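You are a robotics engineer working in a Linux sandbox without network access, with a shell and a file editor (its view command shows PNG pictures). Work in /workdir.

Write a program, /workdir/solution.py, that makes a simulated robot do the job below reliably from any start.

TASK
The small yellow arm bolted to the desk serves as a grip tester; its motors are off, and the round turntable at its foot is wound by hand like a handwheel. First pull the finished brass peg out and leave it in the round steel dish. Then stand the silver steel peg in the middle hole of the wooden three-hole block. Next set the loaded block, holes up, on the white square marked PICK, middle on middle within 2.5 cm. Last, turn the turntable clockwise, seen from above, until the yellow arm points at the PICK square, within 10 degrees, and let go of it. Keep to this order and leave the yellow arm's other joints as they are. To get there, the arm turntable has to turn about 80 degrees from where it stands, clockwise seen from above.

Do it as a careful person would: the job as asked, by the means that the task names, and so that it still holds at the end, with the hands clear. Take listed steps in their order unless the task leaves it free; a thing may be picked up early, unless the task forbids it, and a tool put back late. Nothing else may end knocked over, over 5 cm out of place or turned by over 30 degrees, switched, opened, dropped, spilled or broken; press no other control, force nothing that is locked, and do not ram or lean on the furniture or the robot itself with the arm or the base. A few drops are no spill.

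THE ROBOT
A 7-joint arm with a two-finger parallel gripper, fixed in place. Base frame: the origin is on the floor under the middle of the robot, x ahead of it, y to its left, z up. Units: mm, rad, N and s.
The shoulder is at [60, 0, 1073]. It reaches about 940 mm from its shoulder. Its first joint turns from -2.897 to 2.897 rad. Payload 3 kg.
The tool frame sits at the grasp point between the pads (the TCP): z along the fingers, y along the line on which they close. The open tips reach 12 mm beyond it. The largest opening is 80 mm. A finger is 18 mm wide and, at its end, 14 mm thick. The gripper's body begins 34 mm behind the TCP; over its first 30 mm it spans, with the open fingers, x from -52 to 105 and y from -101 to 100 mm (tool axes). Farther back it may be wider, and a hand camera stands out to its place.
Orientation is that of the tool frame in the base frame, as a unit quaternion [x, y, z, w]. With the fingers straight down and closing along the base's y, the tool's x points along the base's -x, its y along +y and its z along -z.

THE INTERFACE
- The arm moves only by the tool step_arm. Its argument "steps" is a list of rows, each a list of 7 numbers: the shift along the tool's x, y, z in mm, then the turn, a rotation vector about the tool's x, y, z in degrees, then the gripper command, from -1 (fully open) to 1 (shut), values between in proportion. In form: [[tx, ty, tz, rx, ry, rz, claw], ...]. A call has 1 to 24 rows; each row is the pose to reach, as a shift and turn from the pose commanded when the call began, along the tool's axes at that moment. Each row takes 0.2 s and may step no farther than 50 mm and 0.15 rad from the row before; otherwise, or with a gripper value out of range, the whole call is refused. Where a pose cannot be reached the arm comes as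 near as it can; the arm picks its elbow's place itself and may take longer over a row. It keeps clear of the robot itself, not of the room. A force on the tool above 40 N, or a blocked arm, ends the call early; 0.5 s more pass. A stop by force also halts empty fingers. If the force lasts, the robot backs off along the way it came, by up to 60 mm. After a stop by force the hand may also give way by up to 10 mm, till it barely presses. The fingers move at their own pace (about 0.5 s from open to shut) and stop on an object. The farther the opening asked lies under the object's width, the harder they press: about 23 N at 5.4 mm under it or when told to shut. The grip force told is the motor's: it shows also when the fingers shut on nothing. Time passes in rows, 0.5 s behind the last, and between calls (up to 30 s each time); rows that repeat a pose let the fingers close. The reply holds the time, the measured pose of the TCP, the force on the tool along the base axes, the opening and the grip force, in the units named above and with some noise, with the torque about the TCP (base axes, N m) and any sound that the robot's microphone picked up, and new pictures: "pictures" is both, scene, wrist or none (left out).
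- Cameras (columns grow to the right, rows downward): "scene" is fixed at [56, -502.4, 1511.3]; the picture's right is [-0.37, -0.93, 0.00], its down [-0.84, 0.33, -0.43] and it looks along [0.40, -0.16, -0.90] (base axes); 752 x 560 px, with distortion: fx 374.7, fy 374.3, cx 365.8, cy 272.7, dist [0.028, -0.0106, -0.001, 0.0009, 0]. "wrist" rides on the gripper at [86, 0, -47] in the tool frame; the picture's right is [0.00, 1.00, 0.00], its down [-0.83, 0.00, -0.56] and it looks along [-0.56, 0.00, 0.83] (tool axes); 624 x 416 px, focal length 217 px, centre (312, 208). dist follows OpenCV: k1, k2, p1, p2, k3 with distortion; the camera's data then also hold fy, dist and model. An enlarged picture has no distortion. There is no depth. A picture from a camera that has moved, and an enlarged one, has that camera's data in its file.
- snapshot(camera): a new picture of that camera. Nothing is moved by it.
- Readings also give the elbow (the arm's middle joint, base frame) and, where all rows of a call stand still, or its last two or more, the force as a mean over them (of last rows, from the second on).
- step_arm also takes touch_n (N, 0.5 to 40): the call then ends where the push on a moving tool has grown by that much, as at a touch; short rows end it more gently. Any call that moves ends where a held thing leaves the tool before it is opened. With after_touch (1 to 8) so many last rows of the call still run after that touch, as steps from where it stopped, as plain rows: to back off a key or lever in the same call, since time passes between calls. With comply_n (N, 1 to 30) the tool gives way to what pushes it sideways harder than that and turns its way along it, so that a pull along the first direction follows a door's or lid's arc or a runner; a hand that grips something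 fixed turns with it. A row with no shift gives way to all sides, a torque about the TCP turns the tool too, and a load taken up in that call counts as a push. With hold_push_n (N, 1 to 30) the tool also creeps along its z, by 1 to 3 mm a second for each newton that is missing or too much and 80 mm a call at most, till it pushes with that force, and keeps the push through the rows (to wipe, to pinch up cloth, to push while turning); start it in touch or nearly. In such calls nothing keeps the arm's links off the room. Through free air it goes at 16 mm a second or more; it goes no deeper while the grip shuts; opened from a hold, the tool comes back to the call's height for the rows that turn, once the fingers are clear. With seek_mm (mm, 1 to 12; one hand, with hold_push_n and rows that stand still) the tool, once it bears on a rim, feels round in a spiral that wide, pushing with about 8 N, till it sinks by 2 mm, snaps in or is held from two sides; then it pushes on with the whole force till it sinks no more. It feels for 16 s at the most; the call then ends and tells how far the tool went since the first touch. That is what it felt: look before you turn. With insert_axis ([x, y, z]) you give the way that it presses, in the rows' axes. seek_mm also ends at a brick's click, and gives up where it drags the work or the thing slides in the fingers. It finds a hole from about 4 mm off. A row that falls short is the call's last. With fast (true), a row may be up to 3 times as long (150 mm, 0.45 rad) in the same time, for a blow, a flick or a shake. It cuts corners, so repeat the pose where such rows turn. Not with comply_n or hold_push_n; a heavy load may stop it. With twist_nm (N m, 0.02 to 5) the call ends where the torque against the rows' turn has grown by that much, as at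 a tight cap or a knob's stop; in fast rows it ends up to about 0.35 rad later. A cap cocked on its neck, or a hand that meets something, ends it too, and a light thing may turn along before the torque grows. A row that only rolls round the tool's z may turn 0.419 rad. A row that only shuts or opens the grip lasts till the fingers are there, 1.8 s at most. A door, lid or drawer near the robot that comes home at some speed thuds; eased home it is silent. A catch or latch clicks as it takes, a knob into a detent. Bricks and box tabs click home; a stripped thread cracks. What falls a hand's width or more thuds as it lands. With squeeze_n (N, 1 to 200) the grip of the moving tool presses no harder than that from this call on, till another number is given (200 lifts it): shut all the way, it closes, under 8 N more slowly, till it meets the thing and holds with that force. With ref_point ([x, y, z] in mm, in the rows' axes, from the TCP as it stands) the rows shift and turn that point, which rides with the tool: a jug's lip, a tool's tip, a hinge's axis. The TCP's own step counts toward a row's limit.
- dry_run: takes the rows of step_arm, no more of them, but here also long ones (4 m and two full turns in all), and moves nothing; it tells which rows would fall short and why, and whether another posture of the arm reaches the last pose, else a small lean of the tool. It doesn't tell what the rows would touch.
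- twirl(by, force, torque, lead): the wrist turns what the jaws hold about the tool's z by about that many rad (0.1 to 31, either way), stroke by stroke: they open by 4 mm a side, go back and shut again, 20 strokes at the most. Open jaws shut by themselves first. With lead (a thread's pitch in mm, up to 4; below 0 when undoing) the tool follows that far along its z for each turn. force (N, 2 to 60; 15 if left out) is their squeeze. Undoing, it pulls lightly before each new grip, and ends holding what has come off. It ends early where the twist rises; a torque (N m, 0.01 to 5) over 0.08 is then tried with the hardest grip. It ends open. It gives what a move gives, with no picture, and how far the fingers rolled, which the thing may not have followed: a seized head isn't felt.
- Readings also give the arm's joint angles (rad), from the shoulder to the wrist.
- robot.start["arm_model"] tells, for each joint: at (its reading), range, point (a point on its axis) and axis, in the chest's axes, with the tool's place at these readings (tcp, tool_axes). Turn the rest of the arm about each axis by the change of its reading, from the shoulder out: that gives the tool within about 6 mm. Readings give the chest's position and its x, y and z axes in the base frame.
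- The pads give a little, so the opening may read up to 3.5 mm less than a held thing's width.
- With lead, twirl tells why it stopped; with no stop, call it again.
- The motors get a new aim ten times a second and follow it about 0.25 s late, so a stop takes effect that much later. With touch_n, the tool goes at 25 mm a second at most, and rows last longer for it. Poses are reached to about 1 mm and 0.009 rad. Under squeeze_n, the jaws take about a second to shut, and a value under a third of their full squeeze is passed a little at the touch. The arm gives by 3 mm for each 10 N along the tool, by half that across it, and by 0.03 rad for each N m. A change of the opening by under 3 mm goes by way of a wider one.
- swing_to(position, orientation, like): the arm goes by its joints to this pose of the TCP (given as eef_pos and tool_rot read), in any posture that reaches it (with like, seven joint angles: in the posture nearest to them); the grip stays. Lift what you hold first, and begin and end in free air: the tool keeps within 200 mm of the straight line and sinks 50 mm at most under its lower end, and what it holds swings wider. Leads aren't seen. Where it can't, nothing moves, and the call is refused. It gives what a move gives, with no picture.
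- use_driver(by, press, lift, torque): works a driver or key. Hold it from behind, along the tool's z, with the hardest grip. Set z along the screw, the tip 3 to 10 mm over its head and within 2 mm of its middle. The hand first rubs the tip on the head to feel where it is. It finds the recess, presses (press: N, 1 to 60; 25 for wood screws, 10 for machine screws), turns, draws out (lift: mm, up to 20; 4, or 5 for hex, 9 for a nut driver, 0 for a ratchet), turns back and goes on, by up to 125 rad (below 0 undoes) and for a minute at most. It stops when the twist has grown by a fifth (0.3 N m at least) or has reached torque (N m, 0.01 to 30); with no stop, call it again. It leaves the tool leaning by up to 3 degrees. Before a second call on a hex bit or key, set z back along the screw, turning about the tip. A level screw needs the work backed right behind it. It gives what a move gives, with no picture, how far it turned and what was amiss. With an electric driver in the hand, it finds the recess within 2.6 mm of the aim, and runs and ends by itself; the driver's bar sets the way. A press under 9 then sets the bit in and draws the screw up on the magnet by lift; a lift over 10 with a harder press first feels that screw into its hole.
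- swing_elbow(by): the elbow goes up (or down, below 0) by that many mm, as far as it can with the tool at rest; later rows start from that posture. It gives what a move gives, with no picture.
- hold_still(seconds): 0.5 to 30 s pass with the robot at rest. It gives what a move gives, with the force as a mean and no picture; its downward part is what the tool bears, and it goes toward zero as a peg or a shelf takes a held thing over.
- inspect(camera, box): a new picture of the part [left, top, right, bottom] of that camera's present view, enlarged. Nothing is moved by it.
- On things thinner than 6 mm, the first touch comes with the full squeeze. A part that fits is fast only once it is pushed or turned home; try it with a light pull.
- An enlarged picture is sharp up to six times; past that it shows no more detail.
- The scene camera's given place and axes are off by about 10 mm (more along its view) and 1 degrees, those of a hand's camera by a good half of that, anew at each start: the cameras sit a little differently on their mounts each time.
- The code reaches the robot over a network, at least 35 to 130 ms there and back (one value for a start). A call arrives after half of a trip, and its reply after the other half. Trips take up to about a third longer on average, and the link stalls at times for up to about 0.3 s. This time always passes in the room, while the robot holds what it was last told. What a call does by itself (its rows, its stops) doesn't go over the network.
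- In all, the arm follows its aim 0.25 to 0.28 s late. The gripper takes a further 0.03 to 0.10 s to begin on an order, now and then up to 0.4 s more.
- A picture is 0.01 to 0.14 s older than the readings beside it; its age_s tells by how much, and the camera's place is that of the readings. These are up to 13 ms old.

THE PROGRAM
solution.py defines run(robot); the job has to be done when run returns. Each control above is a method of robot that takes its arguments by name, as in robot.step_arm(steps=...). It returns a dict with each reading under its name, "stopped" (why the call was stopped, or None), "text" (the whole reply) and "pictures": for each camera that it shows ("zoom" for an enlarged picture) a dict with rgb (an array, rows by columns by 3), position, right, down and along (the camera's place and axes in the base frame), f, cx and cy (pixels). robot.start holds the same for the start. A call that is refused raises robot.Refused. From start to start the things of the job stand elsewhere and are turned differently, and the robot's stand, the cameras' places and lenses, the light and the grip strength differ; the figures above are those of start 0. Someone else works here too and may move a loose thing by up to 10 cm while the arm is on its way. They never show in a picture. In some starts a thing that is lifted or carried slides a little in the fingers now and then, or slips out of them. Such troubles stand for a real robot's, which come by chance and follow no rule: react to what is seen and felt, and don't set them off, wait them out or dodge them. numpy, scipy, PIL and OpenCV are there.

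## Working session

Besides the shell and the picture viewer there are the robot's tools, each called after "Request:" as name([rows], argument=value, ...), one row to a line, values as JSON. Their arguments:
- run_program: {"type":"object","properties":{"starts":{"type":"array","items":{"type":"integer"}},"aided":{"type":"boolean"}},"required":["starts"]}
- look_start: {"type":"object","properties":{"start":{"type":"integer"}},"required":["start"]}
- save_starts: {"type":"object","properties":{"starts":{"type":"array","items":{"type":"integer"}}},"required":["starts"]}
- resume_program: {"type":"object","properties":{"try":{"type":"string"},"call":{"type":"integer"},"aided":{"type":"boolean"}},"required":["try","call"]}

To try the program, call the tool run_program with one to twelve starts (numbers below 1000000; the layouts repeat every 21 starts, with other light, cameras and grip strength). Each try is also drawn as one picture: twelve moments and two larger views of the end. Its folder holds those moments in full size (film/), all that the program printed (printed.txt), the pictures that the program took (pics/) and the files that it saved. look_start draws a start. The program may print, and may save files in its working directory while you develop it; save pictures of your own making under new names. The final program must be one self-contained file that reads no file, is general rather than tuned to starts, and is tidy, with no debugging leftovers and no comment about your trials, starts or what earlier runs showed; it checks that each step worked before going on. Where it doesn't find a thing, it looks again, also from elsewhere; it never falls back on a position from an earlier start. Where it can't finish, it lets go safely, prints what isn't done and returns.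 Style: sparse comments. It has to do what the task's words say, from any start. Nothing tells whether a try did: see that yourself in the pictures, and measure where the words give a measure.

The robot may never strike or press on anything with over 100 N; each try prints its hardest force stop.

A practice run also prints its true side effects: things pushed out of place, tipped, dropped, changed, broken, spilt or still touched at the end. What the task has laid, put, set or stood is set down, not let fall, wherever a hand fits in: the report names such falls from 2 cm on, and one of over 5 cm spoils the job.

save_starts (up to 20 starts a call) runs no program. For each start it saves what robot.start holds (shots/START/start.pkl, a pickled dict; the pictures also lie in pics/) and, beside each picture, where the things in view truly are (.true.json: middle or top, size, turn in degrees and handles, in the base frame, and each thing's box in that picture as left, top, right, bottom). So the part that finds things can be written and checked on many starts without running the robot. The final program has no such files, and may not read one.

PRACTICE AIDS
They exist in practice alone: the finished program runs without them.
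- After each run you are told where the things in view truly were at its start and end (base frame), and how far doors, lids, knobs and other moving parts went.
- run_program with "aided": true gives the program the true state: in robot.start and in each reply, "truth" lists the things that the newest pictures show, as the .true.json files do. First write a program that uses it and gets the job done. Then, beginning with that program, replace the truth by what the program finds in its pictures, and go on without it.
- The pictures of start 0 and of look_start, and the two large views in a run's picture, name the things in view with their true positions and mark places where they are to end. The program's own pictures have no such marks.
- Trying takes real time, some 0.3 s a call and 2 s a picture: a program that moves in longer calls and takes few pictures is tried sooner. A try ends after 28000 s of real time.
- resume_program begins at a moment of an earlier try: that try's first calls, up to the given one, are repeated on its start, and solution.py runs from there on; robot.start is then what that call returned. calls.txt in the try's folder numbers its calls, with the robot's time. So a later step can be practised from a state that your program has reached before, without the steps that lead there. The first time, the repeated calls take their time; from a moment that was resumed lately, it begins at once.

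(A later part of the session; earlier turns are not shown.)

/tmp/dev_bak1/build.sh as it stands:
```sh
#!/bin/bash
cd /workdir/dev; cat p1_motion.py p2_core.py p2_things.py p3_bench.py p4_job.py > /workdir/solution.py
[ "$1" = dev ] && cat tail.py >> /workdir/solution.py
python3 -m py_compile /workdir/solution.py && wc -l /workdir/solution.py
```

```bash
cd /workdir; ls; ls dev; wc -l dev/p*.py; cat dev/build.sh; cat dev/p1_motion.py
```

```text
__pycache__
dev
pics
runs
shots
solution.py
start0
a.png
b.png
base0.py
build.sh
data.py
exp1.py
exp2.py
h.py
joints.py
layouts.py
map.py
mkarm.py
mkheld.py
notes.py
o1.txt
o2.txt
old
p1_motion.py
p2_core.py
p2_things.py
p3_aided.py
p3_bench.py
p4_job.py
panda.py
plan2.py
plan3.py
plan_tt.py
scen.py
sheet.py
sheet0.png
sheet1.png
sheet2.png
sheet3.png
show.py
spy.py
sub.py
t1.py
t10.py
t11.py
t12.py
t13.py
t14.py
t15.py
t16.py
t17.py
t18.py
t19.py
t2.py
t20.py
t21.py
t22.py
t23.py
t24.py
t25.py
t26.py
t3.py
t4.py
t5.py
t6.py
t7.py
t8.py
t9.py
tail.py
trace.py
tri.py
  274 dev/p1_motion.py
  303 dev/p2_core.py
  150 dev/p2_things.py
  172 dev/p3_aided.py
  357 dev/p3_bench.py
  407 dev/p4_job.py
   35 dev/panda.py
   56 dev/plan2.py
   30 dev/plan3.py
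   51 dev/plan_tt.py
 1835 total
#!/bin/bash
cd /workdir/dev; cat p1_motion.py p2_core.py p2_things.py p3_bench.py p4_job.py > /workdir/solution.py
[ -n "$1" ] && cat tail.py >> /workdir/solution.py
[ "$1" = scen ] && cat scen.py >> /workdir/solution.py
python3 -m py_compile /workdir/solution.py && wc -l /workdir/solution.py
"""Brass peg into the dish, steel peg into the block, block onto PICK, yellow arm turned to PICK."""
import copy
import itertools

import cv2
import numpy as np
from scipy import ndimage
from scipy.optimize import least_squares
from scipy.spatial.transform import Rotation

DEG = np.pi / 180
UP = np.array([0.0, 0.0, 1.0])
SHOULDER = np.array([60.0, 0.0, 1073.0])

# Sizes in mm.
UPPER_ARM, FOREARM, WRIST, FLANGE = 327.0, 393.0, 88.0, 207.0
DESK = 760.0
PEG = np.array([14.0, 14.0, 60.0])
BLOCK = np.array([150.0, 50.0, 26.0])
HOLE, HOLE_PITCH, HOLE_DEPTH = 16.0, 50.0, 20.0
BLOCK_TOP = DESK + BLOCK[2]
DISH_RADIUS, DISH_RIM, DISH_FLOOR = 59.0, DESK + 34, DESK + 11
KNOB_RADIUS, KNOB_TOP = 21.0, DESK + 83
STICKER = 60.0


class Retry(Exception):
    """The step in hand did not work; look again and start it over."""


class GiveUp(Exception):
    """The job cannot be finished."""


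# ---------------------------------------------------------------- geometry

def turn(vector):
    return Rotation.from_rotvec(vector).as_matrix()


def turn_of(matrix):
    return Rotation.from_matrix(matrix).as_rotvec()


def rz(angle):
    c, s = np.cos(angle), np.sin(angle)
    return np.array([[c, -s, 0], [s, c, 0], [0, 0, 1]])


def wrap(angle, period=2 * np.pi):
    return (angle + period / 2) % period - period / 2


def azimuth(vector):
    return np.arctan2(vector[1], vector[0])


def at(point, z):
    return np.array([point[0], point[1], z], float)


def apart(a, b):
    return np.hypot(a[0] - b[0], a[1] - b[1])


def tool(heading, lean=0.0):
    """Fingers down, the camera looking toward `heading`, the fingers leaning that way by `lean`."""
    return rz(heading) @ turn([0, -lean, 0]) @ np.diag([-1.0, 1.0, -1.0])


def tilt_and_heading(p, R):
    """Splits an orientation; the heading is unwrapped into the range of the last joint."""
    axis = np.cross(-UP, R[:, 2])
    sine = np.linalg.norm(axis)
    tilt = axis * np.arctan2(sine, -R[2, 2]) / max(sine, 1e-9)
    middle = azimuth(p - FLANGE * R[:, 2] - SHOULDER) + 45 * DEG
    return tilt, middle + wrap(azimuth(-(turn(-tilt) @ R)[:, 0]) - middle)


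def blend(a, b, shares):
    (tilt_a, head_a), (tilt_b, head_b) = tilt_and_heading(*a), tilt_and_heading(*b)
    return [(a[0] + s * (b[0] - a[0]), turn(tilt_a + s * (tilt_b - tilt_a)) @ tool(head_a + s * (head_b - head_a)))
            for s in shares]


def between(a, b, step, turn_step=0.13):
    """Evenly spaced poses after pose a, up to pose b."""
    turns = [R for _, R in blend(a, b, np.linspace(0, 1, 7))]
    swing = 6 * max(np.linalg.norm(turn_of(first.T @ second)) for first, second in zip(turns, turns[1:]))
    count = int(np.ceil(max(np.linalg.norm(b[0] - a[0]) / step, swing / turn_step, 1)))
    return blend(a, b, np.arange(1, count + 1) / count)


def chain(poses, step, turn_step=0.13):
    return [pose for a, b in zip(poses, poses[1:]) for pose in between(a, b, step, turn_step)]


def raised(pose, by):
    return pose[0] + by * UP, pose[1]


def same(a, b):
    return np.linalg.norm(a[0] - b[0]) < 1 and np.abs(a[1] - b[1]).max() < 0.005


def within_reach(p, R):
    flange = p - FLANGE * R[:, 2] - SHOULDER
    outward = flange - R[:, 2] * (flange @ R[:, 2])
    stretch = np.linalg.norm(flange - WRIST * outward / np.linalg.norm(outward))
    twist = tilt_and_heading(p, R)[1] - azimuth(flange)
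    return 225 < stretch < 706 and -108 * DEG < twist < 198 * DEG


def strain(p, R):
    """Grows as the wrist gets straight, where the arm is apt to swing its elbow round."""
    flange = p - FLANGE * R[:, 2] - SHOULDER
    left = rz(azimuth(flange))[:, 1]
    wrist = flange - WRIST * np.cross(R[:, 2], left)
    stretch = np.linalg.norm(wrist)
    dip = np.arccos(np.clip((stretch ** 2 + FOREARM ** 2 - UPPER_ARM ** 2) / (2 * FOREARM * stretch), -1, 1))
    forearm = turn((dip + 0.21) * left) @ wrist / stretch
    bend = np.arctan2(R[:, 2] @ np.cross(left, forearm), R[:, 2] @ forearm) + abs(R[:, 2] @ left)
    return 50 * max(0, 0.45 - bend)


def swing_between(a, b):
    return abs(tilt_and_heading(*a)[1] - tilt_and_heading(*b)[1])


class Box:
    def __init__(self, centre, size, R=np.eye(3)):
        self.centre, self.half, self.R = np.array(centre, float), np.array(size, float) / 2, R

    def distance(self, points):
        q = np.abs((points - self.centre) @ self.R) - self.half
        return np.linalg.norm(np.maximum(q, 0), axis=-1) + np.minimum(q.max(-1), 0)

    def corners(self):
        return np.array(list(itertools.product((-1, 1), repeat=3))) * self.half @ self.R.T + self.centre

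    def surface(self, spacing=6.0):
        axes = [np.linspace(-h, h, int(2 * h / spacing) + 2) for h in self.half]
        grid = np.stack(np.meshgrid(*axes), -1).reshape(-1, 3)
        return grid[(np.abs(grid) >= self.half - 1e-6).any(1)] @ self.R.T + self.centre

    def foot(self):
        return self.corners()[:, 2].min()

    def top(self):
        return self.corners()[:, 2].max()

    def grown(self, margin):
        return Box(self.centre, 2 * (self.half + margin), self.R)

    def placed(self, p, R):
        return Box(p + R @ self.centre, 2 * self.half, R @ self.R)

    def seen_from(self, p, R):
        return Box((self.centre - p) @ R, 2 * self.half, R.T @ self.R)


def ring(centre, radius, z, count=60):
    angles = np.arange(count) * 2 * np.pi / count
    return np.c_[centre[0] + radius * np.cos(angles), centre[1] + radius * np.sin(angles), np.full(count, z)]


HAND = [Box([0, 0, -49], [44, 202, 30]), Box([0, 0, -82], [64, 204, 36]), Box([-36, 0, -64], [32, 36, 52]),
        Box([94, 0, -58], [28, 28, 28], turn([0, -34 * DEG, 0])), Box([60, 0, -80], [76, 12, 14], turn([0, -30 * DEG, 0])),
        Box([0, 0, -130], [90, 180, 60]), Box([0, 0, -225], [110, 110, 130])]


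def fingers(opening):
    return [box for side in (-1, 1) for box in (Box([0, side * (opening / 2 + 7), 1], [18, 14, 22]),
                                                Box([0, side * (opening / 2 + 16), -22], [20, 22, 24]))]


def clearance(pose, boxes, points, floor=True):
    """Least distance from boxes that ride on the tool to the points and to the desk."""
    p, R = pose
    near = (points[np.linalg.norm(points - p + 60 * R[:, 2], axis=1) < 240] - p) @ R
    gaps = [box.distance(near).min() for box in boxes if len(near)]
    if floor:
        gaps += [p[2] + R[2] @ box.centre - np.abs(R[2] @ box.R) @ box.half - DESK for box in boxes]
    return min(gaps, default=np.inf)


# ---------------------------------------------------------------- motion

class Arm:
    def __init__(self, robot):
        self.robot = robot
        self.read(robot.start)
        self.aim = self.pose
        self.claw = -1.0 if self.width > 75 else 1.0

    def read(self, reply):
        self.p = np.array(reply["eef_pos"], float)
        self.R = Rotation.from_quat(reply["tool_rot"]).as_matrix()
        self.pose = (self.p, self.R)
        self.width, self.joints = reply["grip_width"], reply["joint angles"]
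        self.force = np.array(reply["contact_force"], float)
        self.stopped, self.resting = reply["stopped"], False

    def rows(self, poses):
        p0, R0 = self.aim
        return [[float(v) for v in (*((p - p0) @ R0), *turn_of(R0.T @ R) / DEG, self.claw)] for p, R in poses]

    def step(self, poses, **options):
        """Runs the poses; False if the arm was stopped on the way."""
        for first in range(0, len(poses), 20):
            part = poses[first:first + 20]
            self.read(self.robot.step_arm(steps=self.rows(part), **options))
            self.aim = self.pose if self.stopped else part[-1]
            if self.stopped:
                return False
        return True

    def go(self, *poses, step=45.0, turn_step=0.13):
        """A move through free air."""
        if not self.step(chain([self.aim, *poses], step, turn_step)):
            raise Retry(f"a move was stopped: {self.stopped}")
        p, R = self.aim
        if np.linalg.norm(self.p - p) > 8:
            self.aim = self.pose
            raise Retry("the arm fell short of a pose")
        self.aim = ((p + self.p) / 2, turn(turn_of(self.R @ R.T) / 2) @ R)

    def rest(self):
        self.resting = self.resting or self.step([self.aim])

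    def offset(self, pose):
        """The aim that brings the measured pose to `pose`."""
        return self.aim[0] + pose[0] - self.p, pose[1] @ self.R.T @ self.aim[1]

    def settle(self, pose, tolerance=0.4, tries=4):
        for attempt in range(tries):
            if apart(self.p, pose[0]) < tolerance and abs(self.p[2] - pose[0][2]) < 2:
                break
            gain = 1.0 if attempt == 0 else 0.6
            p, R = self.offset(pose)
            self.step(between(self.aim, (self.aim[0] + gain * (p - self.aim[0]), R if attempt == 0 else self.aim[1]), 10))

    def feel(self, shift, force, step=3.0):
        """Moves by `shift` or until a touch; True on a touch."""
        return not self.step(between(self.aim, (self.aim[0] + shift, self.aim[1]), step), touch_n=force)

    def set_opening(self, opening):
        """Takes effect with the next move."""
        self.claw = float(np.clip(1 - opening / 40, -1, 1))

    def grip(self, opening):
        self.set_opening(opening)
        self.step([self.aim] * 4)

    def can_follow(self, *poses):
        path = chain([self.aim, *poses], 150, 0.6)
        reply = self.robot.dry_run(steps=self.rows(path[-24:]))
        return "would fall short: row" not in reply["text"]

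    def plain(self):
        """Whether the elbow is up and neither the shoulder nor the wrist is turned over."""
        return abs(self.joints[2]) < 1.1 and abs(self.joints[4]) < 1.4 and self.joints[5] > 0.1

    def swing(self, pose):
        """Goes to the pose by the joints, into the plain elbow-up posture."""
        bearing = azimuth(pose[0] - SHOULDER)
        like = [bearing, 0.0, 0.0, 2.0, 0.0, 1.2, bearing - tilt_and_heading(*pose)[1]]
        try:
            self.read(self.robot.swing_to(position=pose[0].tolist(), like=[float(q) for q in like],
                                          orientation=Rotation.from_matrix(pose[1]).as_quat().tolist()))
            self.aim = self.pose
        except self.robot.Refused:
            self.go(pose)
```

```bash
cd /workdir; cat dev/p2_core.py
```

```text
# ---------------------------------------------------------------- pictures

CAMERA, CAMERA_TILT = np.array([86.0, 0.0, -47.0]), 34.2 * DEG
CAMERA_AXES = rz(-np.pi / 2) @ turn([0, CAMERA_TILT, 0])

# Hues as log(red / green) and log(green / blue) after white balance, and their spreads.
HUES = {"desk": (0.43, 0.35, 0.11, 0.15), "grey": (0.04, 0.0, 0.12, 0.11), "wood": (0.2, 0.33, 0.075, 0.12),
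        "brass": (0.27, 0.78, 0.16, 0.2), "yellow": (0.3, 1.45, 0.2, 0.45), "red": (1.35, -0.05, 0.35, 0.25)}


def looking_at(point, heading, distance, slant):
    """The tool pose whose camera looks at the point, `slant` off the vertical."""
    R = tool(heading, slant - CAMERA_TILT)
    return point - R @ (CAMERA + distance * CAMERA_AXES[2]), R


class Lens:
    """What is learnt about the hand camera: how it sits on its mount, and how it shows the desk."""

    def __init__(self):
        self.mount, self.offset, self.offsets = np.zeros(6), np.zeros(6), []
        self.desk = np.log([180.0, 115.0, 80.0])

    def balance(self, views):
        logs = np.vstack([view.logs.reshape(-1, 3) for view in views])
        red, blue = logs[:, 0] - logs[:, 1], logs[:, 1] - logs[:, 2]
        orange = (red > 0.22) & (red < 0.85) & (blue > 0.12) & (blue < 0.75) & (logs[:, 0] > 4) & (logs[:, 0] < 5.53)
        if orange.mean() > 0.02:
            self.desk = np.median(logs[orange, 1]) + np.array([np.median(red[orange]), 0, -np.median(blue[orange])])
        for view in views:
            view.maps.clear()


class View:
    """A picture of the hand camera, taken with the tool at `pose`."""

    def __init__(self, picture, lens, pose):
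        self.lens, self.pose, self.maps = lens, pose, {}
        self.logs = np.log(np.asarray(picture["rgb"], np.float32) + 4)
        self.open = np.ones(self.logs.shape[:2], np.float32)
        self.f, self.middle = picture["f"], np.array([picture["cx"], picture["cy"]]) - 0.5
        self.position = np.array(picture["position"], float)
        self.axes = np.array([picture[key] for key in ("right", "down", "along")], float)
        lens.offsets.append(np.r_[self.position - pose[0] - pose[1] @ CAMERA, turn_of(self.axes.T @ CAMERA_AXES @ pose[1].T)])

    def cover(self, boxes):
        """The pixels that these boxes fill."""
        mask = np.zeros(self.open.shape, np.uint8)
        position, axes = self.place()
        for box in boxes:
            points = box.corners() if ((box.corners() - position) @ axes[2]).min() > 5 else box.surface()
            points = points[(points - position) @ axes[2] > 5]
            if len(points):
                pixels = 8 * self.project(points).clip(-9999, 9999)
                cv2.fillConvexPoly(mask, cv2.convexHull(pixels.astype(np.int32)), 1, shift=3)
        return mask > 0

    def without(self, boxes, margin=0.0):
        """The same picture less what these boxes hide."""
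        view = copy.copy(self)
        view.open = self.open * ~self.cover([box.grown(margin) for box in boxes])
        return view

    def place(self):
        offset, mount = self.lens.offset, self.lens.mount
        axes = self.axes @ turn(offset[3:])
        return self.position - offset[:3] + mount[:3] @ axes, turn(mount[3:]) @ axes

    def project(self, points):
        position, axes = self.place()
        q = (points - position) @ axes.T
        return self.middle + self.f * q[..., :2] / np.maximum(q[..., 2:], 1.0)

    def map(self, kind):
        """How well each pixel answers to a kind of surface, from 0 to 1."""
        if kind not in self.maps:
            logs = self.logs - self.lens.desk
            if kind.startswith("not "):
                fits = 1 - self.map(kind[4:])
            elif kind == "steel":
                fits = self.map("grey") * np.clip(3 * logs[..., 1] + 2.2, 0, 1)
            elif kind == "white":
                fits = self.map("grey") * np.clip(4 * logs[..., 1], 0, 1)
            else:
                red, blue, red_spread, blue_spread = HUES[kind]
                off = (((logs[..., 0] - logs[..., 1] + HUES["desk"][0] - red) / red_spread) ** 2 +
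                       ((logs[..., 1] - logs[..., 2] + HUES["desk"][1] - blue) / blue_spread) ** 2)
                fits = 1 / (1 + (off / 2) ** 3)
            self.maps[kind] = fits.astype(np.float32)
        return self.maps[kind]


def sample(image, pixels):
    flat = np.clip(pixels, -9, 9999).reshape(-1, 2).astype(np.float32)
    rows = np.resize(flat, (len(flat) // 1024 + 1, 1024, 2))
    values = cv2.remap(image, rows, None, cv2.INTER_LINEAR).reshape(-1, *image.shape[2:])
    return values[:len(flat)].reshape(pixels.shape[:-1] + image.shape[2:])


def answers(view, kind, places, offsets):
    """For each place and each offset from it, the answer to `kind` and whether the picture shows that point."""
    position, axes = view.place()
    places, offsets = np.float32((places - position) @ axes.T), np.float32(offsets @ axes.T)
    x, y, z = (places[:, None, k] + offsets[:, k] for k in range(3))
    scale = np.float32(view.f) / np.maximum(z, 1)
    pixels = [(v * scale + np.float32(middle)).clip(-9, 9999) for v, middle in zip((x, y), view.middle)]
    shown = cv2.remap(view.open, *pixels, cv2.INTER_LINEAR) > 0.99
    return shown * cv2.remap(view.map(kind), *pixels, cv2.INTER_LINEAR), shown


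def share(views, kind, cells):
    """For each cell of a grid, the summed answers to `kind` and the number of views that show it."""
    return np.sum([answers(view, kind, cells[:, 0], cells[0] - cells[0, 0]) for view in views], axis=0)


def grid(centre, half_x, half_y, spacing, z=0.0):
    x, y = (np.linspace(-h, h, int(round(2 * h / spacing)) + 1) for h in (half_x, half_y))
    return np.stack(np.meshgrid(x + centre[0], y + centre[1], [z]), -1)[:, :, 0]


def patch(half_x, half_y, spacing, z):
    return grid((0, 0), half_x, half_y, spacing, z).reshape(-1, 3)


def frame(half_x, half_y, spacing, z):
    points = patch(half_x, half_y, spacing, z)
    return points[(np.abs(points[:, :2]) > [half_x - 0.1, half_y - 0.1]).any(1)]


def likeness(views, looks, places, yaw):
    """How well a thing's coloured parts, given as (kind, points), are borne out at these places, and how well they show."""
    total = weight = np.zeros(len(places))
    for view in views:
        sight = view.position - places - looks[0][1].mean(0)
        score, shown = 1.0, np.clip(5 * sight[:, 2] / np.linalg.norm(sight, axis=1) - 1.4, 0, 1)
        for kind, points in looks:
            fits, seen = (part.mean(1) for part in answers(view, kind, places, points @ rz(yaw).T))
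            score, shown = score * fits / np.maximum(seen, 1e-6), np.minimum(shown, seen)
        total, weight = total + score * shown ** 2, weight + shown ** 2
    return total / np.maximum(weight, 0.6 * min(len(views), 2)), weight


def search(views, looks, centre, span, spacing, yaws=(0.0,), count=1, within=None):
    """The likeliest places on the level of `centre`, as (score, place, yaw)."""
    kind, points = looks[0]
    places = grid(centre, span, span, spacing, centre[2])
    keep = within.distance(places) < 0 if within else np.ones(places.shape[:2], bool)
    if keep.sum() > 400:
        total, seen = share(views, kind, places + points[:, 2].mean() * UP)
        keep &= ndimage.gaussian_filter(total / np.maximum(seen, 1), np.ptp(points[:, :2], axis=0).min() / spacing / 3) > 0.25
    places = places[keep][::keep.sum() // 30000 + 1]
    if not len(places):
        return []
    if len(places) > 1000:
        trial = np.max([likeness(views, looks, places, yaw)[0] for yaw in yaws[::len(yaws) // 4 + 1]], axis=0)
        places = places[np.argsort(-trial)[:1000]]
    scores = np.array([likeness(views, looks, places, yaw)[0] for yaw in yaws])
    found = []
    while len(found) < count and scores.max() > 0.03:
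        i, j = np.unravel_index(scores.argmax(), scores.shape)
        found.append((scores[i, j], places[j], yaws[i]))
        scores[:, np.linalg.norm(places - places[j], axis=1) < max(np.ptp(points[:, :2], axis=0).max() / 2, 25)] = 0
    return found


def desk_outline(views, centre):
    """A box round the part of the desk that the pictures show."""
    cells = grid(centre, 700, 700, 5, DESK)
    total, seen = share(views, "desk", cells)
    bare = ndimage.binary_opening(ndimage.binary_closing(total > 0.45 * seen, iterations=2), iterations=3)
    labels, count = ndimage.label(bare)
    if not count:
        return Box(at(centre, DESK), [1400, 1400, 400])
    middle, size, angle = cv2.minAreaRect(cells[labels == np.argmax(np.bincount(labels[bare]))][:, :2].astype(np.float32))
    return Box(at(middle, DESK), [size[0] + 20, size[1] + 20, 400], rz(angle * DEG))


def outline(corners, normal=UP, other=None, counts=(3, 8)):
    """Short pieces of edge along a path, each as its ends and the normals of the faces that meet in it."""
    pieces = []
    for a, b in zip(corners, corners[1:]):
        length = np.linalg.norm(b - a)
        trim = min(1.5 / length, 0.1)
        marks = a + np.linspace(trim, 1 - trim, int(np.clip(length / 12, *counts)) + 1)[:, None] * (b - a)
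        pieces += [[start, end, normal, normal if other is None else other] for start, end in zip(marks, marks[1:])]
    return np.array(pieces)


def square(centre, side):
    return outline(centre + side / 2 * np.array([[1, 1, 0], [-1, 1, 0], [-1, -1, 0], [1, -1, 0], [1, 1, 0]]))


def box_edges(size):
    axes, pieces = np.eye(3), []
    for k, i, j in itertools.product(range(3), (-1, 1), (-1, 1)):
        first, second = i * axes[k - 1], j * axes[k - 2]
        pieces.append(outline([(first + second + s * axes[k]) * size / 2 for s in (-1, 1)], first, second))
    return np.vstack(pieces)


def trace(view, edges, pose, reach):
    """Looks across each visible piece of edge for the sharpest step, `reach` mm to both sides."""
    p, R = pose
    ends = edges[:, :2] @ R.T + p
    sight = view.place()[0] - ends.mean(1)
    distance = np.linalg.norm(sight, axis=1)
    a, b = view.project(ends).transpose(1, 0, 2)
    length = np.linalg.norm(b - a, axis=1)
    across = (b - a)[:, ::-1] * [1, -1] / np.maximum(length, 1e-6)[:, None]
    scale = view.f / -(sight @ view.place()[1][2]).clip(None, -1)
    half = int(np.clip(np.median(scale) * reach, 2, 60)) + 2
    steps = np.arange(-half, half + 0.1, 0.5)
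    along = a[:, None] + np.linspace(0, 1, 9)[:, None] * (b - a)[:, None]
    pixels = along[:, None] + steps[:, None, None] * across[:, None, None]
    facing = np.einsum("nkd,nd->nk", edges[:, 2:] @ R.T, sight).max(1) > 0.04 * distance
    shown = facing & (length > 1.5) & (sample(view.open, pixels[:, ::len(steps) // 2]).min((1, 2)) > 0.99)
    profile = sample(view.logs, pixels[shown]).mean(2)
    slope = np.linalg.norm(ndimage.gaussian_filter1d(profile, 2.0, axis=1, order=1, mode="nearest"), axis=2) * 2
    peak = (slope[:, 1:-1] >= slope[:, :-2]) & (slope[:, 1:-1] >= slope[:, 2:])
    best = (peak * np.sqrt(slope[:, 1:-1]) * np.exp(-(steps[1:-1] / half) ** 2)).argmax(1) + 1
    left, top, right = (slope[np.arange(len(best)), best + k] for k in (-1, 0, 1))
    shift = steps[best] + 0.25 * np.clip((right - left) / np.maximum(2 * top - left - right, 1e-9), -1, 1)
    across = across[shown]
    return dict(view=view, middle=edges[shown, :2].mean(1), across=across, weight=np.clip(top / 0.025 - 0.3, 0, 1),
                level=((a + b)[shown] / 2 * across).sum(1) + shift, unit=np.maximum(0.4 * scale[shown], 0.7))


def fit(views, edges, pose, freedom, reaches, tolerance=1.7):
    """Draws a thing's edges onto the pictures. `freedom` is how far it may shift and turn in its own axes.

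    Returns the pose and the share of the visible edges that the pictures bear out."""
    freedom = np.array(freedom, float)
    free = freedom > 0

    def moved(values):
        change = np.zeros(6)
        change[free] = values * freedom[free]
        return pose[0] + pose[1] @ change[:3], pose[1] @ turn(change[3:])

    def misses(values):
        p, R = moved(values)
        return np.concatenate([((t["view"].project(t["middle"] @ R.T + p) * t["across"]).sum(1) - t["level"]) / t["unit"]
                               for t in traces])

    values = np.zeros(free.sum())
    for reach in reaches:
        traces = [trace(view, edges, moved(values), reach) for view in views]
        weight = np.concatenate([t["weight"] for t in traces])
        if len(weight) < 6:
            return pose, 0.0
        values = least_squares(lambda v: np.r_[weight * np.arcsinh(misses(v) * 3 / reach), v], values,
                               loss="cauchy", f_scale=1.5, max_nfev=25).x
    return moved(values), float(np.mean(weight / (1 + (misses(values) / tolerance) ** 4)))


def read_word(view, pose, words=("PICK", "DROP")):
    """Which word stands at one of the sticker's four sides."""
    best = (0.45, None)
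    for quarter in range(4):
        strip = grid((0, -22), 24, 6.5, 0.25)[::-1] @ (pose[1] @ rz(quarter * np.pi / 2)).T + pose[0]
        grey = sample(view.logs, view.project(strip))[..., 1]
        ink = (ndimage.grey_closing(grey, 21) - grey > 0.45).astype(np.uint8)
        if cv2.morphologyEx(ink, cv2.MORPH_OPEN, np.ones((3, 3))).mean() < 0.05:
            continue
        for word in words:
            written = cv2.putText(np.zeros((100, 300), np.uint8), word, (10, 80), cv2.FONT_HERSHEY_SIMPLEX, 2.5, 1, 9)
            small = []
            for image in (ink, written):
                x, y, w, h = cv2.boundingRect(cv2.morphologyEx(image, cv2.MORPH_OPEN, np.ones((3, 3))))
                crop = image[y:y + h + 1, x:x + w + 1].astype(np.float32)
                small.append(cv2.GaussianBlur(cv2.resize(crop, (64, 20)), (0, 0), 1.5))
            best = max(best, (cv2.matchTemplate(*small, cv2.TM_CCOEFF_NORMED)[0, 0], word), key=lambda pair: pair[0])
    return best[1]


class Sighting:
    """Where a sticker's corners lie in one picture, in the order that they have at `yaw`."""

    def __init__(self, view, sticker, yaw):
        quarters = round((yaw - azimuth(sticker.R[:, 0])) / (np.pi / 2))
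        self.view, self.sticker = view, Box(sticker.centre, 2 * sticker.half, sticker.R @ rz(quarters * np.pi / 2))
        self.pixels = view.project(patch(STICKER / 2, STICKER / 2, STICKER, 0) @ self.sticker.R.T + sticker.centre)
        self.scale = np.sqrt(200 * np.linalg.norm(sticker.centre - view.position)) / view.f


def calibrate(lens, sightings):
    """Sets the camera's mount so that all pictures of one sticker agree. Returns its middle and the miss in mm."""
    corners = patch(STICKER / 2, STICKER / 2, STICKER, 0)
    start = sightings[0].sticker
    lens.offset = np.median(lens.offsets, axis=0)

    def misses(values):
        lens.mount = values[:6] * [1, 1, 1, DEG, DEG, DEG]
        points = at(values[6:], DESK + 0.2) + values[9] * corners @ rz(values[8]).T
        off = [(s.view.project(points) - s.pixels).ravel() * s.scale for s in sightings]
        return np.r_[np.concatenate(off), 0.15 * values[:6] / [6, 6, 6, 0.7, 0.7, 0.7], 60 * (values[9] - 1)]

    values = least_squares(misses, np.r_[np.zeros(6), start.centre[:2], azimuth(start.R[:, 0]), 1]).x
    values = least_squares(misses, values, loss="soft_l1", f_scale=0.3).x
    miss = float(np.sqrt(np.mean(misses(values)[:-7] ** 2)))
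    return Box(at(values[6:], DESK), 2 * start.half, rz(values[8])), miss
```

```bash
cd /workdir; cat dev/p2_things.py
```

```text
# ---------------------------------------------------------------- things

class Model:
    """What a thing looks like. `looks` is given about its middle with z up; `attitude` lays the thing that way."""

    def __init__(self, size, looks, edges, period, attitude=np.eye(3), freedom=(8, 8, 0, 0, 0, 0.2)):
        self.size, self.looks, self.edges, self.attitude = np.array(size, float), looks, edges, attitude
        self.period, self.height, self.freedom = period, np.abs(attitude[2]) @ self.size, freedom
        reach = np.hypot(*self.size[:2]) / 2
        self.yaws = np.arange(0, period, min(4.0 / reach, 15 * DEG)) if period else np.zeros(1)

    def search(self, views, centre, floor, span, count=1, within=None):
        spacing = np.clip(self.size[:2].min() / 12, 2.5, 4)
        return [Thing(self, place, yaw, score) for score, place, yaw in
                search(views, self.looks, at(centre, floor + self.height / 2), span, spacing, self.yaws, count, within)]


class Thing(Box):
    def __init__(self, model, place, yaw, score=1.0):
        super().__init__(place, model.size, rz(yaw) @ model.attitude)
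        self.model, self.yaw, self.score = model, yaw, score

    def likeness(self, *views):
        return [value[0] for value in likeness(views, self.model.looks, self.centre[None], self.yaw)]

    def refined(self, views, reaches=(2.5, 2, 1.2)):
        """From a rough place to an exact one. The score tells how well the edges are borne out."""
        model, best = self.model, Thing(self.model, self.centre, self.yaw, 0.0)
        yaws = self.yaw + np.arange(-3, 4) * model.yaws[1] / 2 if model.period else model.yaws
        twists = (0, -0.2, 0.2) if model in UPRIGHT.values() else (0,)
        starts = [(place, yaw + twist) for score, place, yaw in search(views, model.looks, self.centre, 8, 1, yaws)
                  for twist in twists if score > 0.15]
        for place, yaw in starts + [(self.centre, self.yaw)]:
            (p, R), support = fit(views, model.edges, (place, rz(yaw) @ model.attitude), model.freedom, reaches)
            if support > best.score + 0.02:
                best = Thing(model, p, azimuth(R @ model.attitude[0]), support)
                best.R = R
        return best


def disc(radius, z):
    return np.vstack([ring((0, 0), radius * k / 3, z, 6 * k) for k in (1, 2, 3)])


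def circle(radius, z):
    points = ring((0, 0), radius, z, 48)
    return outline(np.vstack([points, points[:1]]), counts=(1, 1))


PEG_EDGES = box_edges(PEG - 0.4)


def peg_looks(metal, length, height):
    return [(metal, patch(length / 2 - 2, PEG[0] / 2 - 2, 5, height / 2)),
            ("not " + metal, frame(length / 2 + 4, PEG[0] / 2 + 4, 6, height / 2))]


def standing_peg(metal):
    return Model(PEG, peg_looks(metal, PEG[0], PEG[2]), PEG_EDGES[PEG_EDGES[:, :2, 2].min(1) > -15], np.pi / 2)


def fallen_peg(metal, slope):
    looks = [(kind, points @ turn([0, slope, 0])) for kind, points in peg_looks(metal, PEG[2], PEG[0])]
    period, freedom = (2 * np.pi, (4, 8, 8, 0.2, 0.15, 0.25)) if slope else (np.pi, (0, 8, 8, 0.2, 0, 0))
    return Model(PEG, looks, PEG_EDGES, period, turn([0, np.pi / 2 - slope, 0]), freedom)


HOLES = np.array([[k * HOLE_PITCH, 0, BLOCK[2] / 2] for k in (0, -1, 1)])
PLATE = np.array([150.0, 150.0, 8.0])
METALS = ("brass", "steel")
UPRIGHT = {metal: standing_peg(metal) for metal in METALS}
LYING = {metal: fallen_peg(metal, 0) for metal in METALS}
LEANING = {metal: [fallen_peg(metal, slope * DEG) for slope in (16, 33, 52)] for metal in METALS}
MODELS = {
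    "sticker": Model([STICKER, STICKER, 0], [("white", np.vstack([frame(27.5, 27.5, 9, 0), patch(5, 5, 10, 0)])),
                                             ("not white", frame(32.5, 32.5, 9, 0))],
                     square(np.zeros(3), STICKER), np.pi / 2, freedom=(10, 10, 20, 0.1, 0.1, 0.2)),
    "block": Model(BLOCK, [("wood", np.vstack([frame(72, 22, 12, 13), patch(25, 10, 50, 13)])), ("not wood", frame(80, 30, 12, 13)),
                           ("not wood", np.vstack([hole + patch(3, 3, 6, 0) for hole in HOLES]))],
                   np.vstack([box_edges(BLOCK - 0.6)] + [square(hole, HOLE) for hole in HOLES]), np.pi),
    "dish": Model([2 * DISH_RADIUS, 2 * DISH_RADIUS, DISH_RIM - DESK],
                  [("steel", disc(54, 17)), ("not steel", ring((0, 0), 64, 17, 30))], circle(DISH_RADIUS, 17), 0),
    "stop button": Model([76, 76, 56], [("red", disc(16, 55)), ("not red", ring((0, 0), 27, 55, 12)),
                                        ("not desk", frame(31, 31, 8, 28))], None, np.pi / 2),
    "foot plate": Model(PLATE, [("yellow", patch(20, 20, 10, 90)), ("steel", frame(70, 70, 14, 4)), ("desk", frame(81, 81, 16, 4)),
                                ("not desk", disc(45, 4))], box_edges(PLATE), np.pi / 2),
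}


def link(a, b, width, height):
    """A link of the yellow arm between two joints, given as (forward, up)."""
    a, b = np.array([a[0], 0, a[1]], float), np.array([b[0], 0, b[1]], float)
    return Box((a + b) / 2, [np.linalg.norm(b - a) + height * 0.7, width, height], turn([0, -azimuth((b - a)[::2]), 0]))


LINKS = [Box([0, 0, 862], [62, 72, 68]), link((0, 875), (86, 998), 62, 42), link((86, 998), (216, 998), 54, 36)]
CLAW = Box([218, 0, 945], [40, 75, 84])
SIDE_PLATES = [Box(box.centre + [0, side * (box.half[1] - 2), 0], [2 * box.half[0] - 6, 4, 2 * box.half[2] - 6], box.R)
               for box in LINKS for side in (-1, 1)]


def arm_heading(views, axis):
    """Where the yellow arm points, and the share of its side plates that the pictures show in yellow."""
    def agreement(heading):
        plates = [box.placed(at(axis, 0), rz(heading)) for box in SIDE_PLATES]
        masks = [view.cover(plates) & (view.open > 0) for view in views]
        yellow = sum(view.map("yellow")[mask].sum() for view, mask in zip(views, masks))
        area = sum(mask.sum() for mask in masks)
        return yellow - 0.3 * area, yellow / max(area, 1)

    heading = max(np.arange(0, 360, 4) * DEG, key=agreement)
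    heading = max(heading + np.arange(-4, 4.1, 0.5) * DEG, key=agreement)
    return heading, agreement(heading)[1]


def rims_before_fingers(block):
    """The parts of a held block's long upper edges that neither the fingers nor the peg hide."""
    rims = np.vstack([outline((BLOCK - 0.6) / 2 * [[-1, side, 1], [1, side, 1]], counts=(36, 36)) for side in (-1, 1)])
    return rims[rims[:, 0] @ block.R[0] + block.centre[0] > 16]


def in_hand(view, held, edges):
    """Where a held box sits on the tool by now, and how well the picture bears that out."""
    p, R = view.pose
    edges = edges @ held.R.T
    down = R.T @ -UP * [1, 0, 1]

    def trial(slide, pivot, play, reaches, doubt):
        swung = R @ turn([0, pivot, 0])
        freedom = (play, 0.7, play, 0.004, 0.04 * bool(pivot), 0)
        (centre, axes), support = fit([view], edges, (p + swung @ (held.centre + slide * down), swung), freedom, reaches, 1.2)
        return support - doubt, Box(centre, 2 * held.half, axes @ held.R).seen_from(p, R)

    trials = [trial(0, 0, 0.6, (2, 1.2), 0)]
    if trials[0][0] < 0.88:
        trials += [trial(slide, 0, 1.5, (2.5, 1.2), 0.04) for slide in (-3, 1.5, *range(3, 34, 3))]
    if max(support for support, _ in trials) < 0.8:
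        trials += [trial(slide, side * pivot, 3, (3.5, 2, 1.2), 0.17) for slide in (0, 6, 12, 18)
                   for pivot in (0.07, 0.16, 0.28, 0.42, 0.6) for side in (-1, 1)]
    return max(trials, key=lambda found: found[0])


def by_its_foot(view, peg):
    """A held upright peg, shifted sideways to where the picture shows its lower end."""
    p, R = view.pose
    edges = PEG_EDGES @ peg.R.T
    (centre, _), support = fit([view], edges[edges[:, :2].mean(1) @ R[2] < -5], (p + R @ peg.centre, R), (2, 1, 0, 0, 0, 0), (2, 1.2))
    return Box((centre - p) @ R, PEG, peg.R) if support > 0.6 else peg
```

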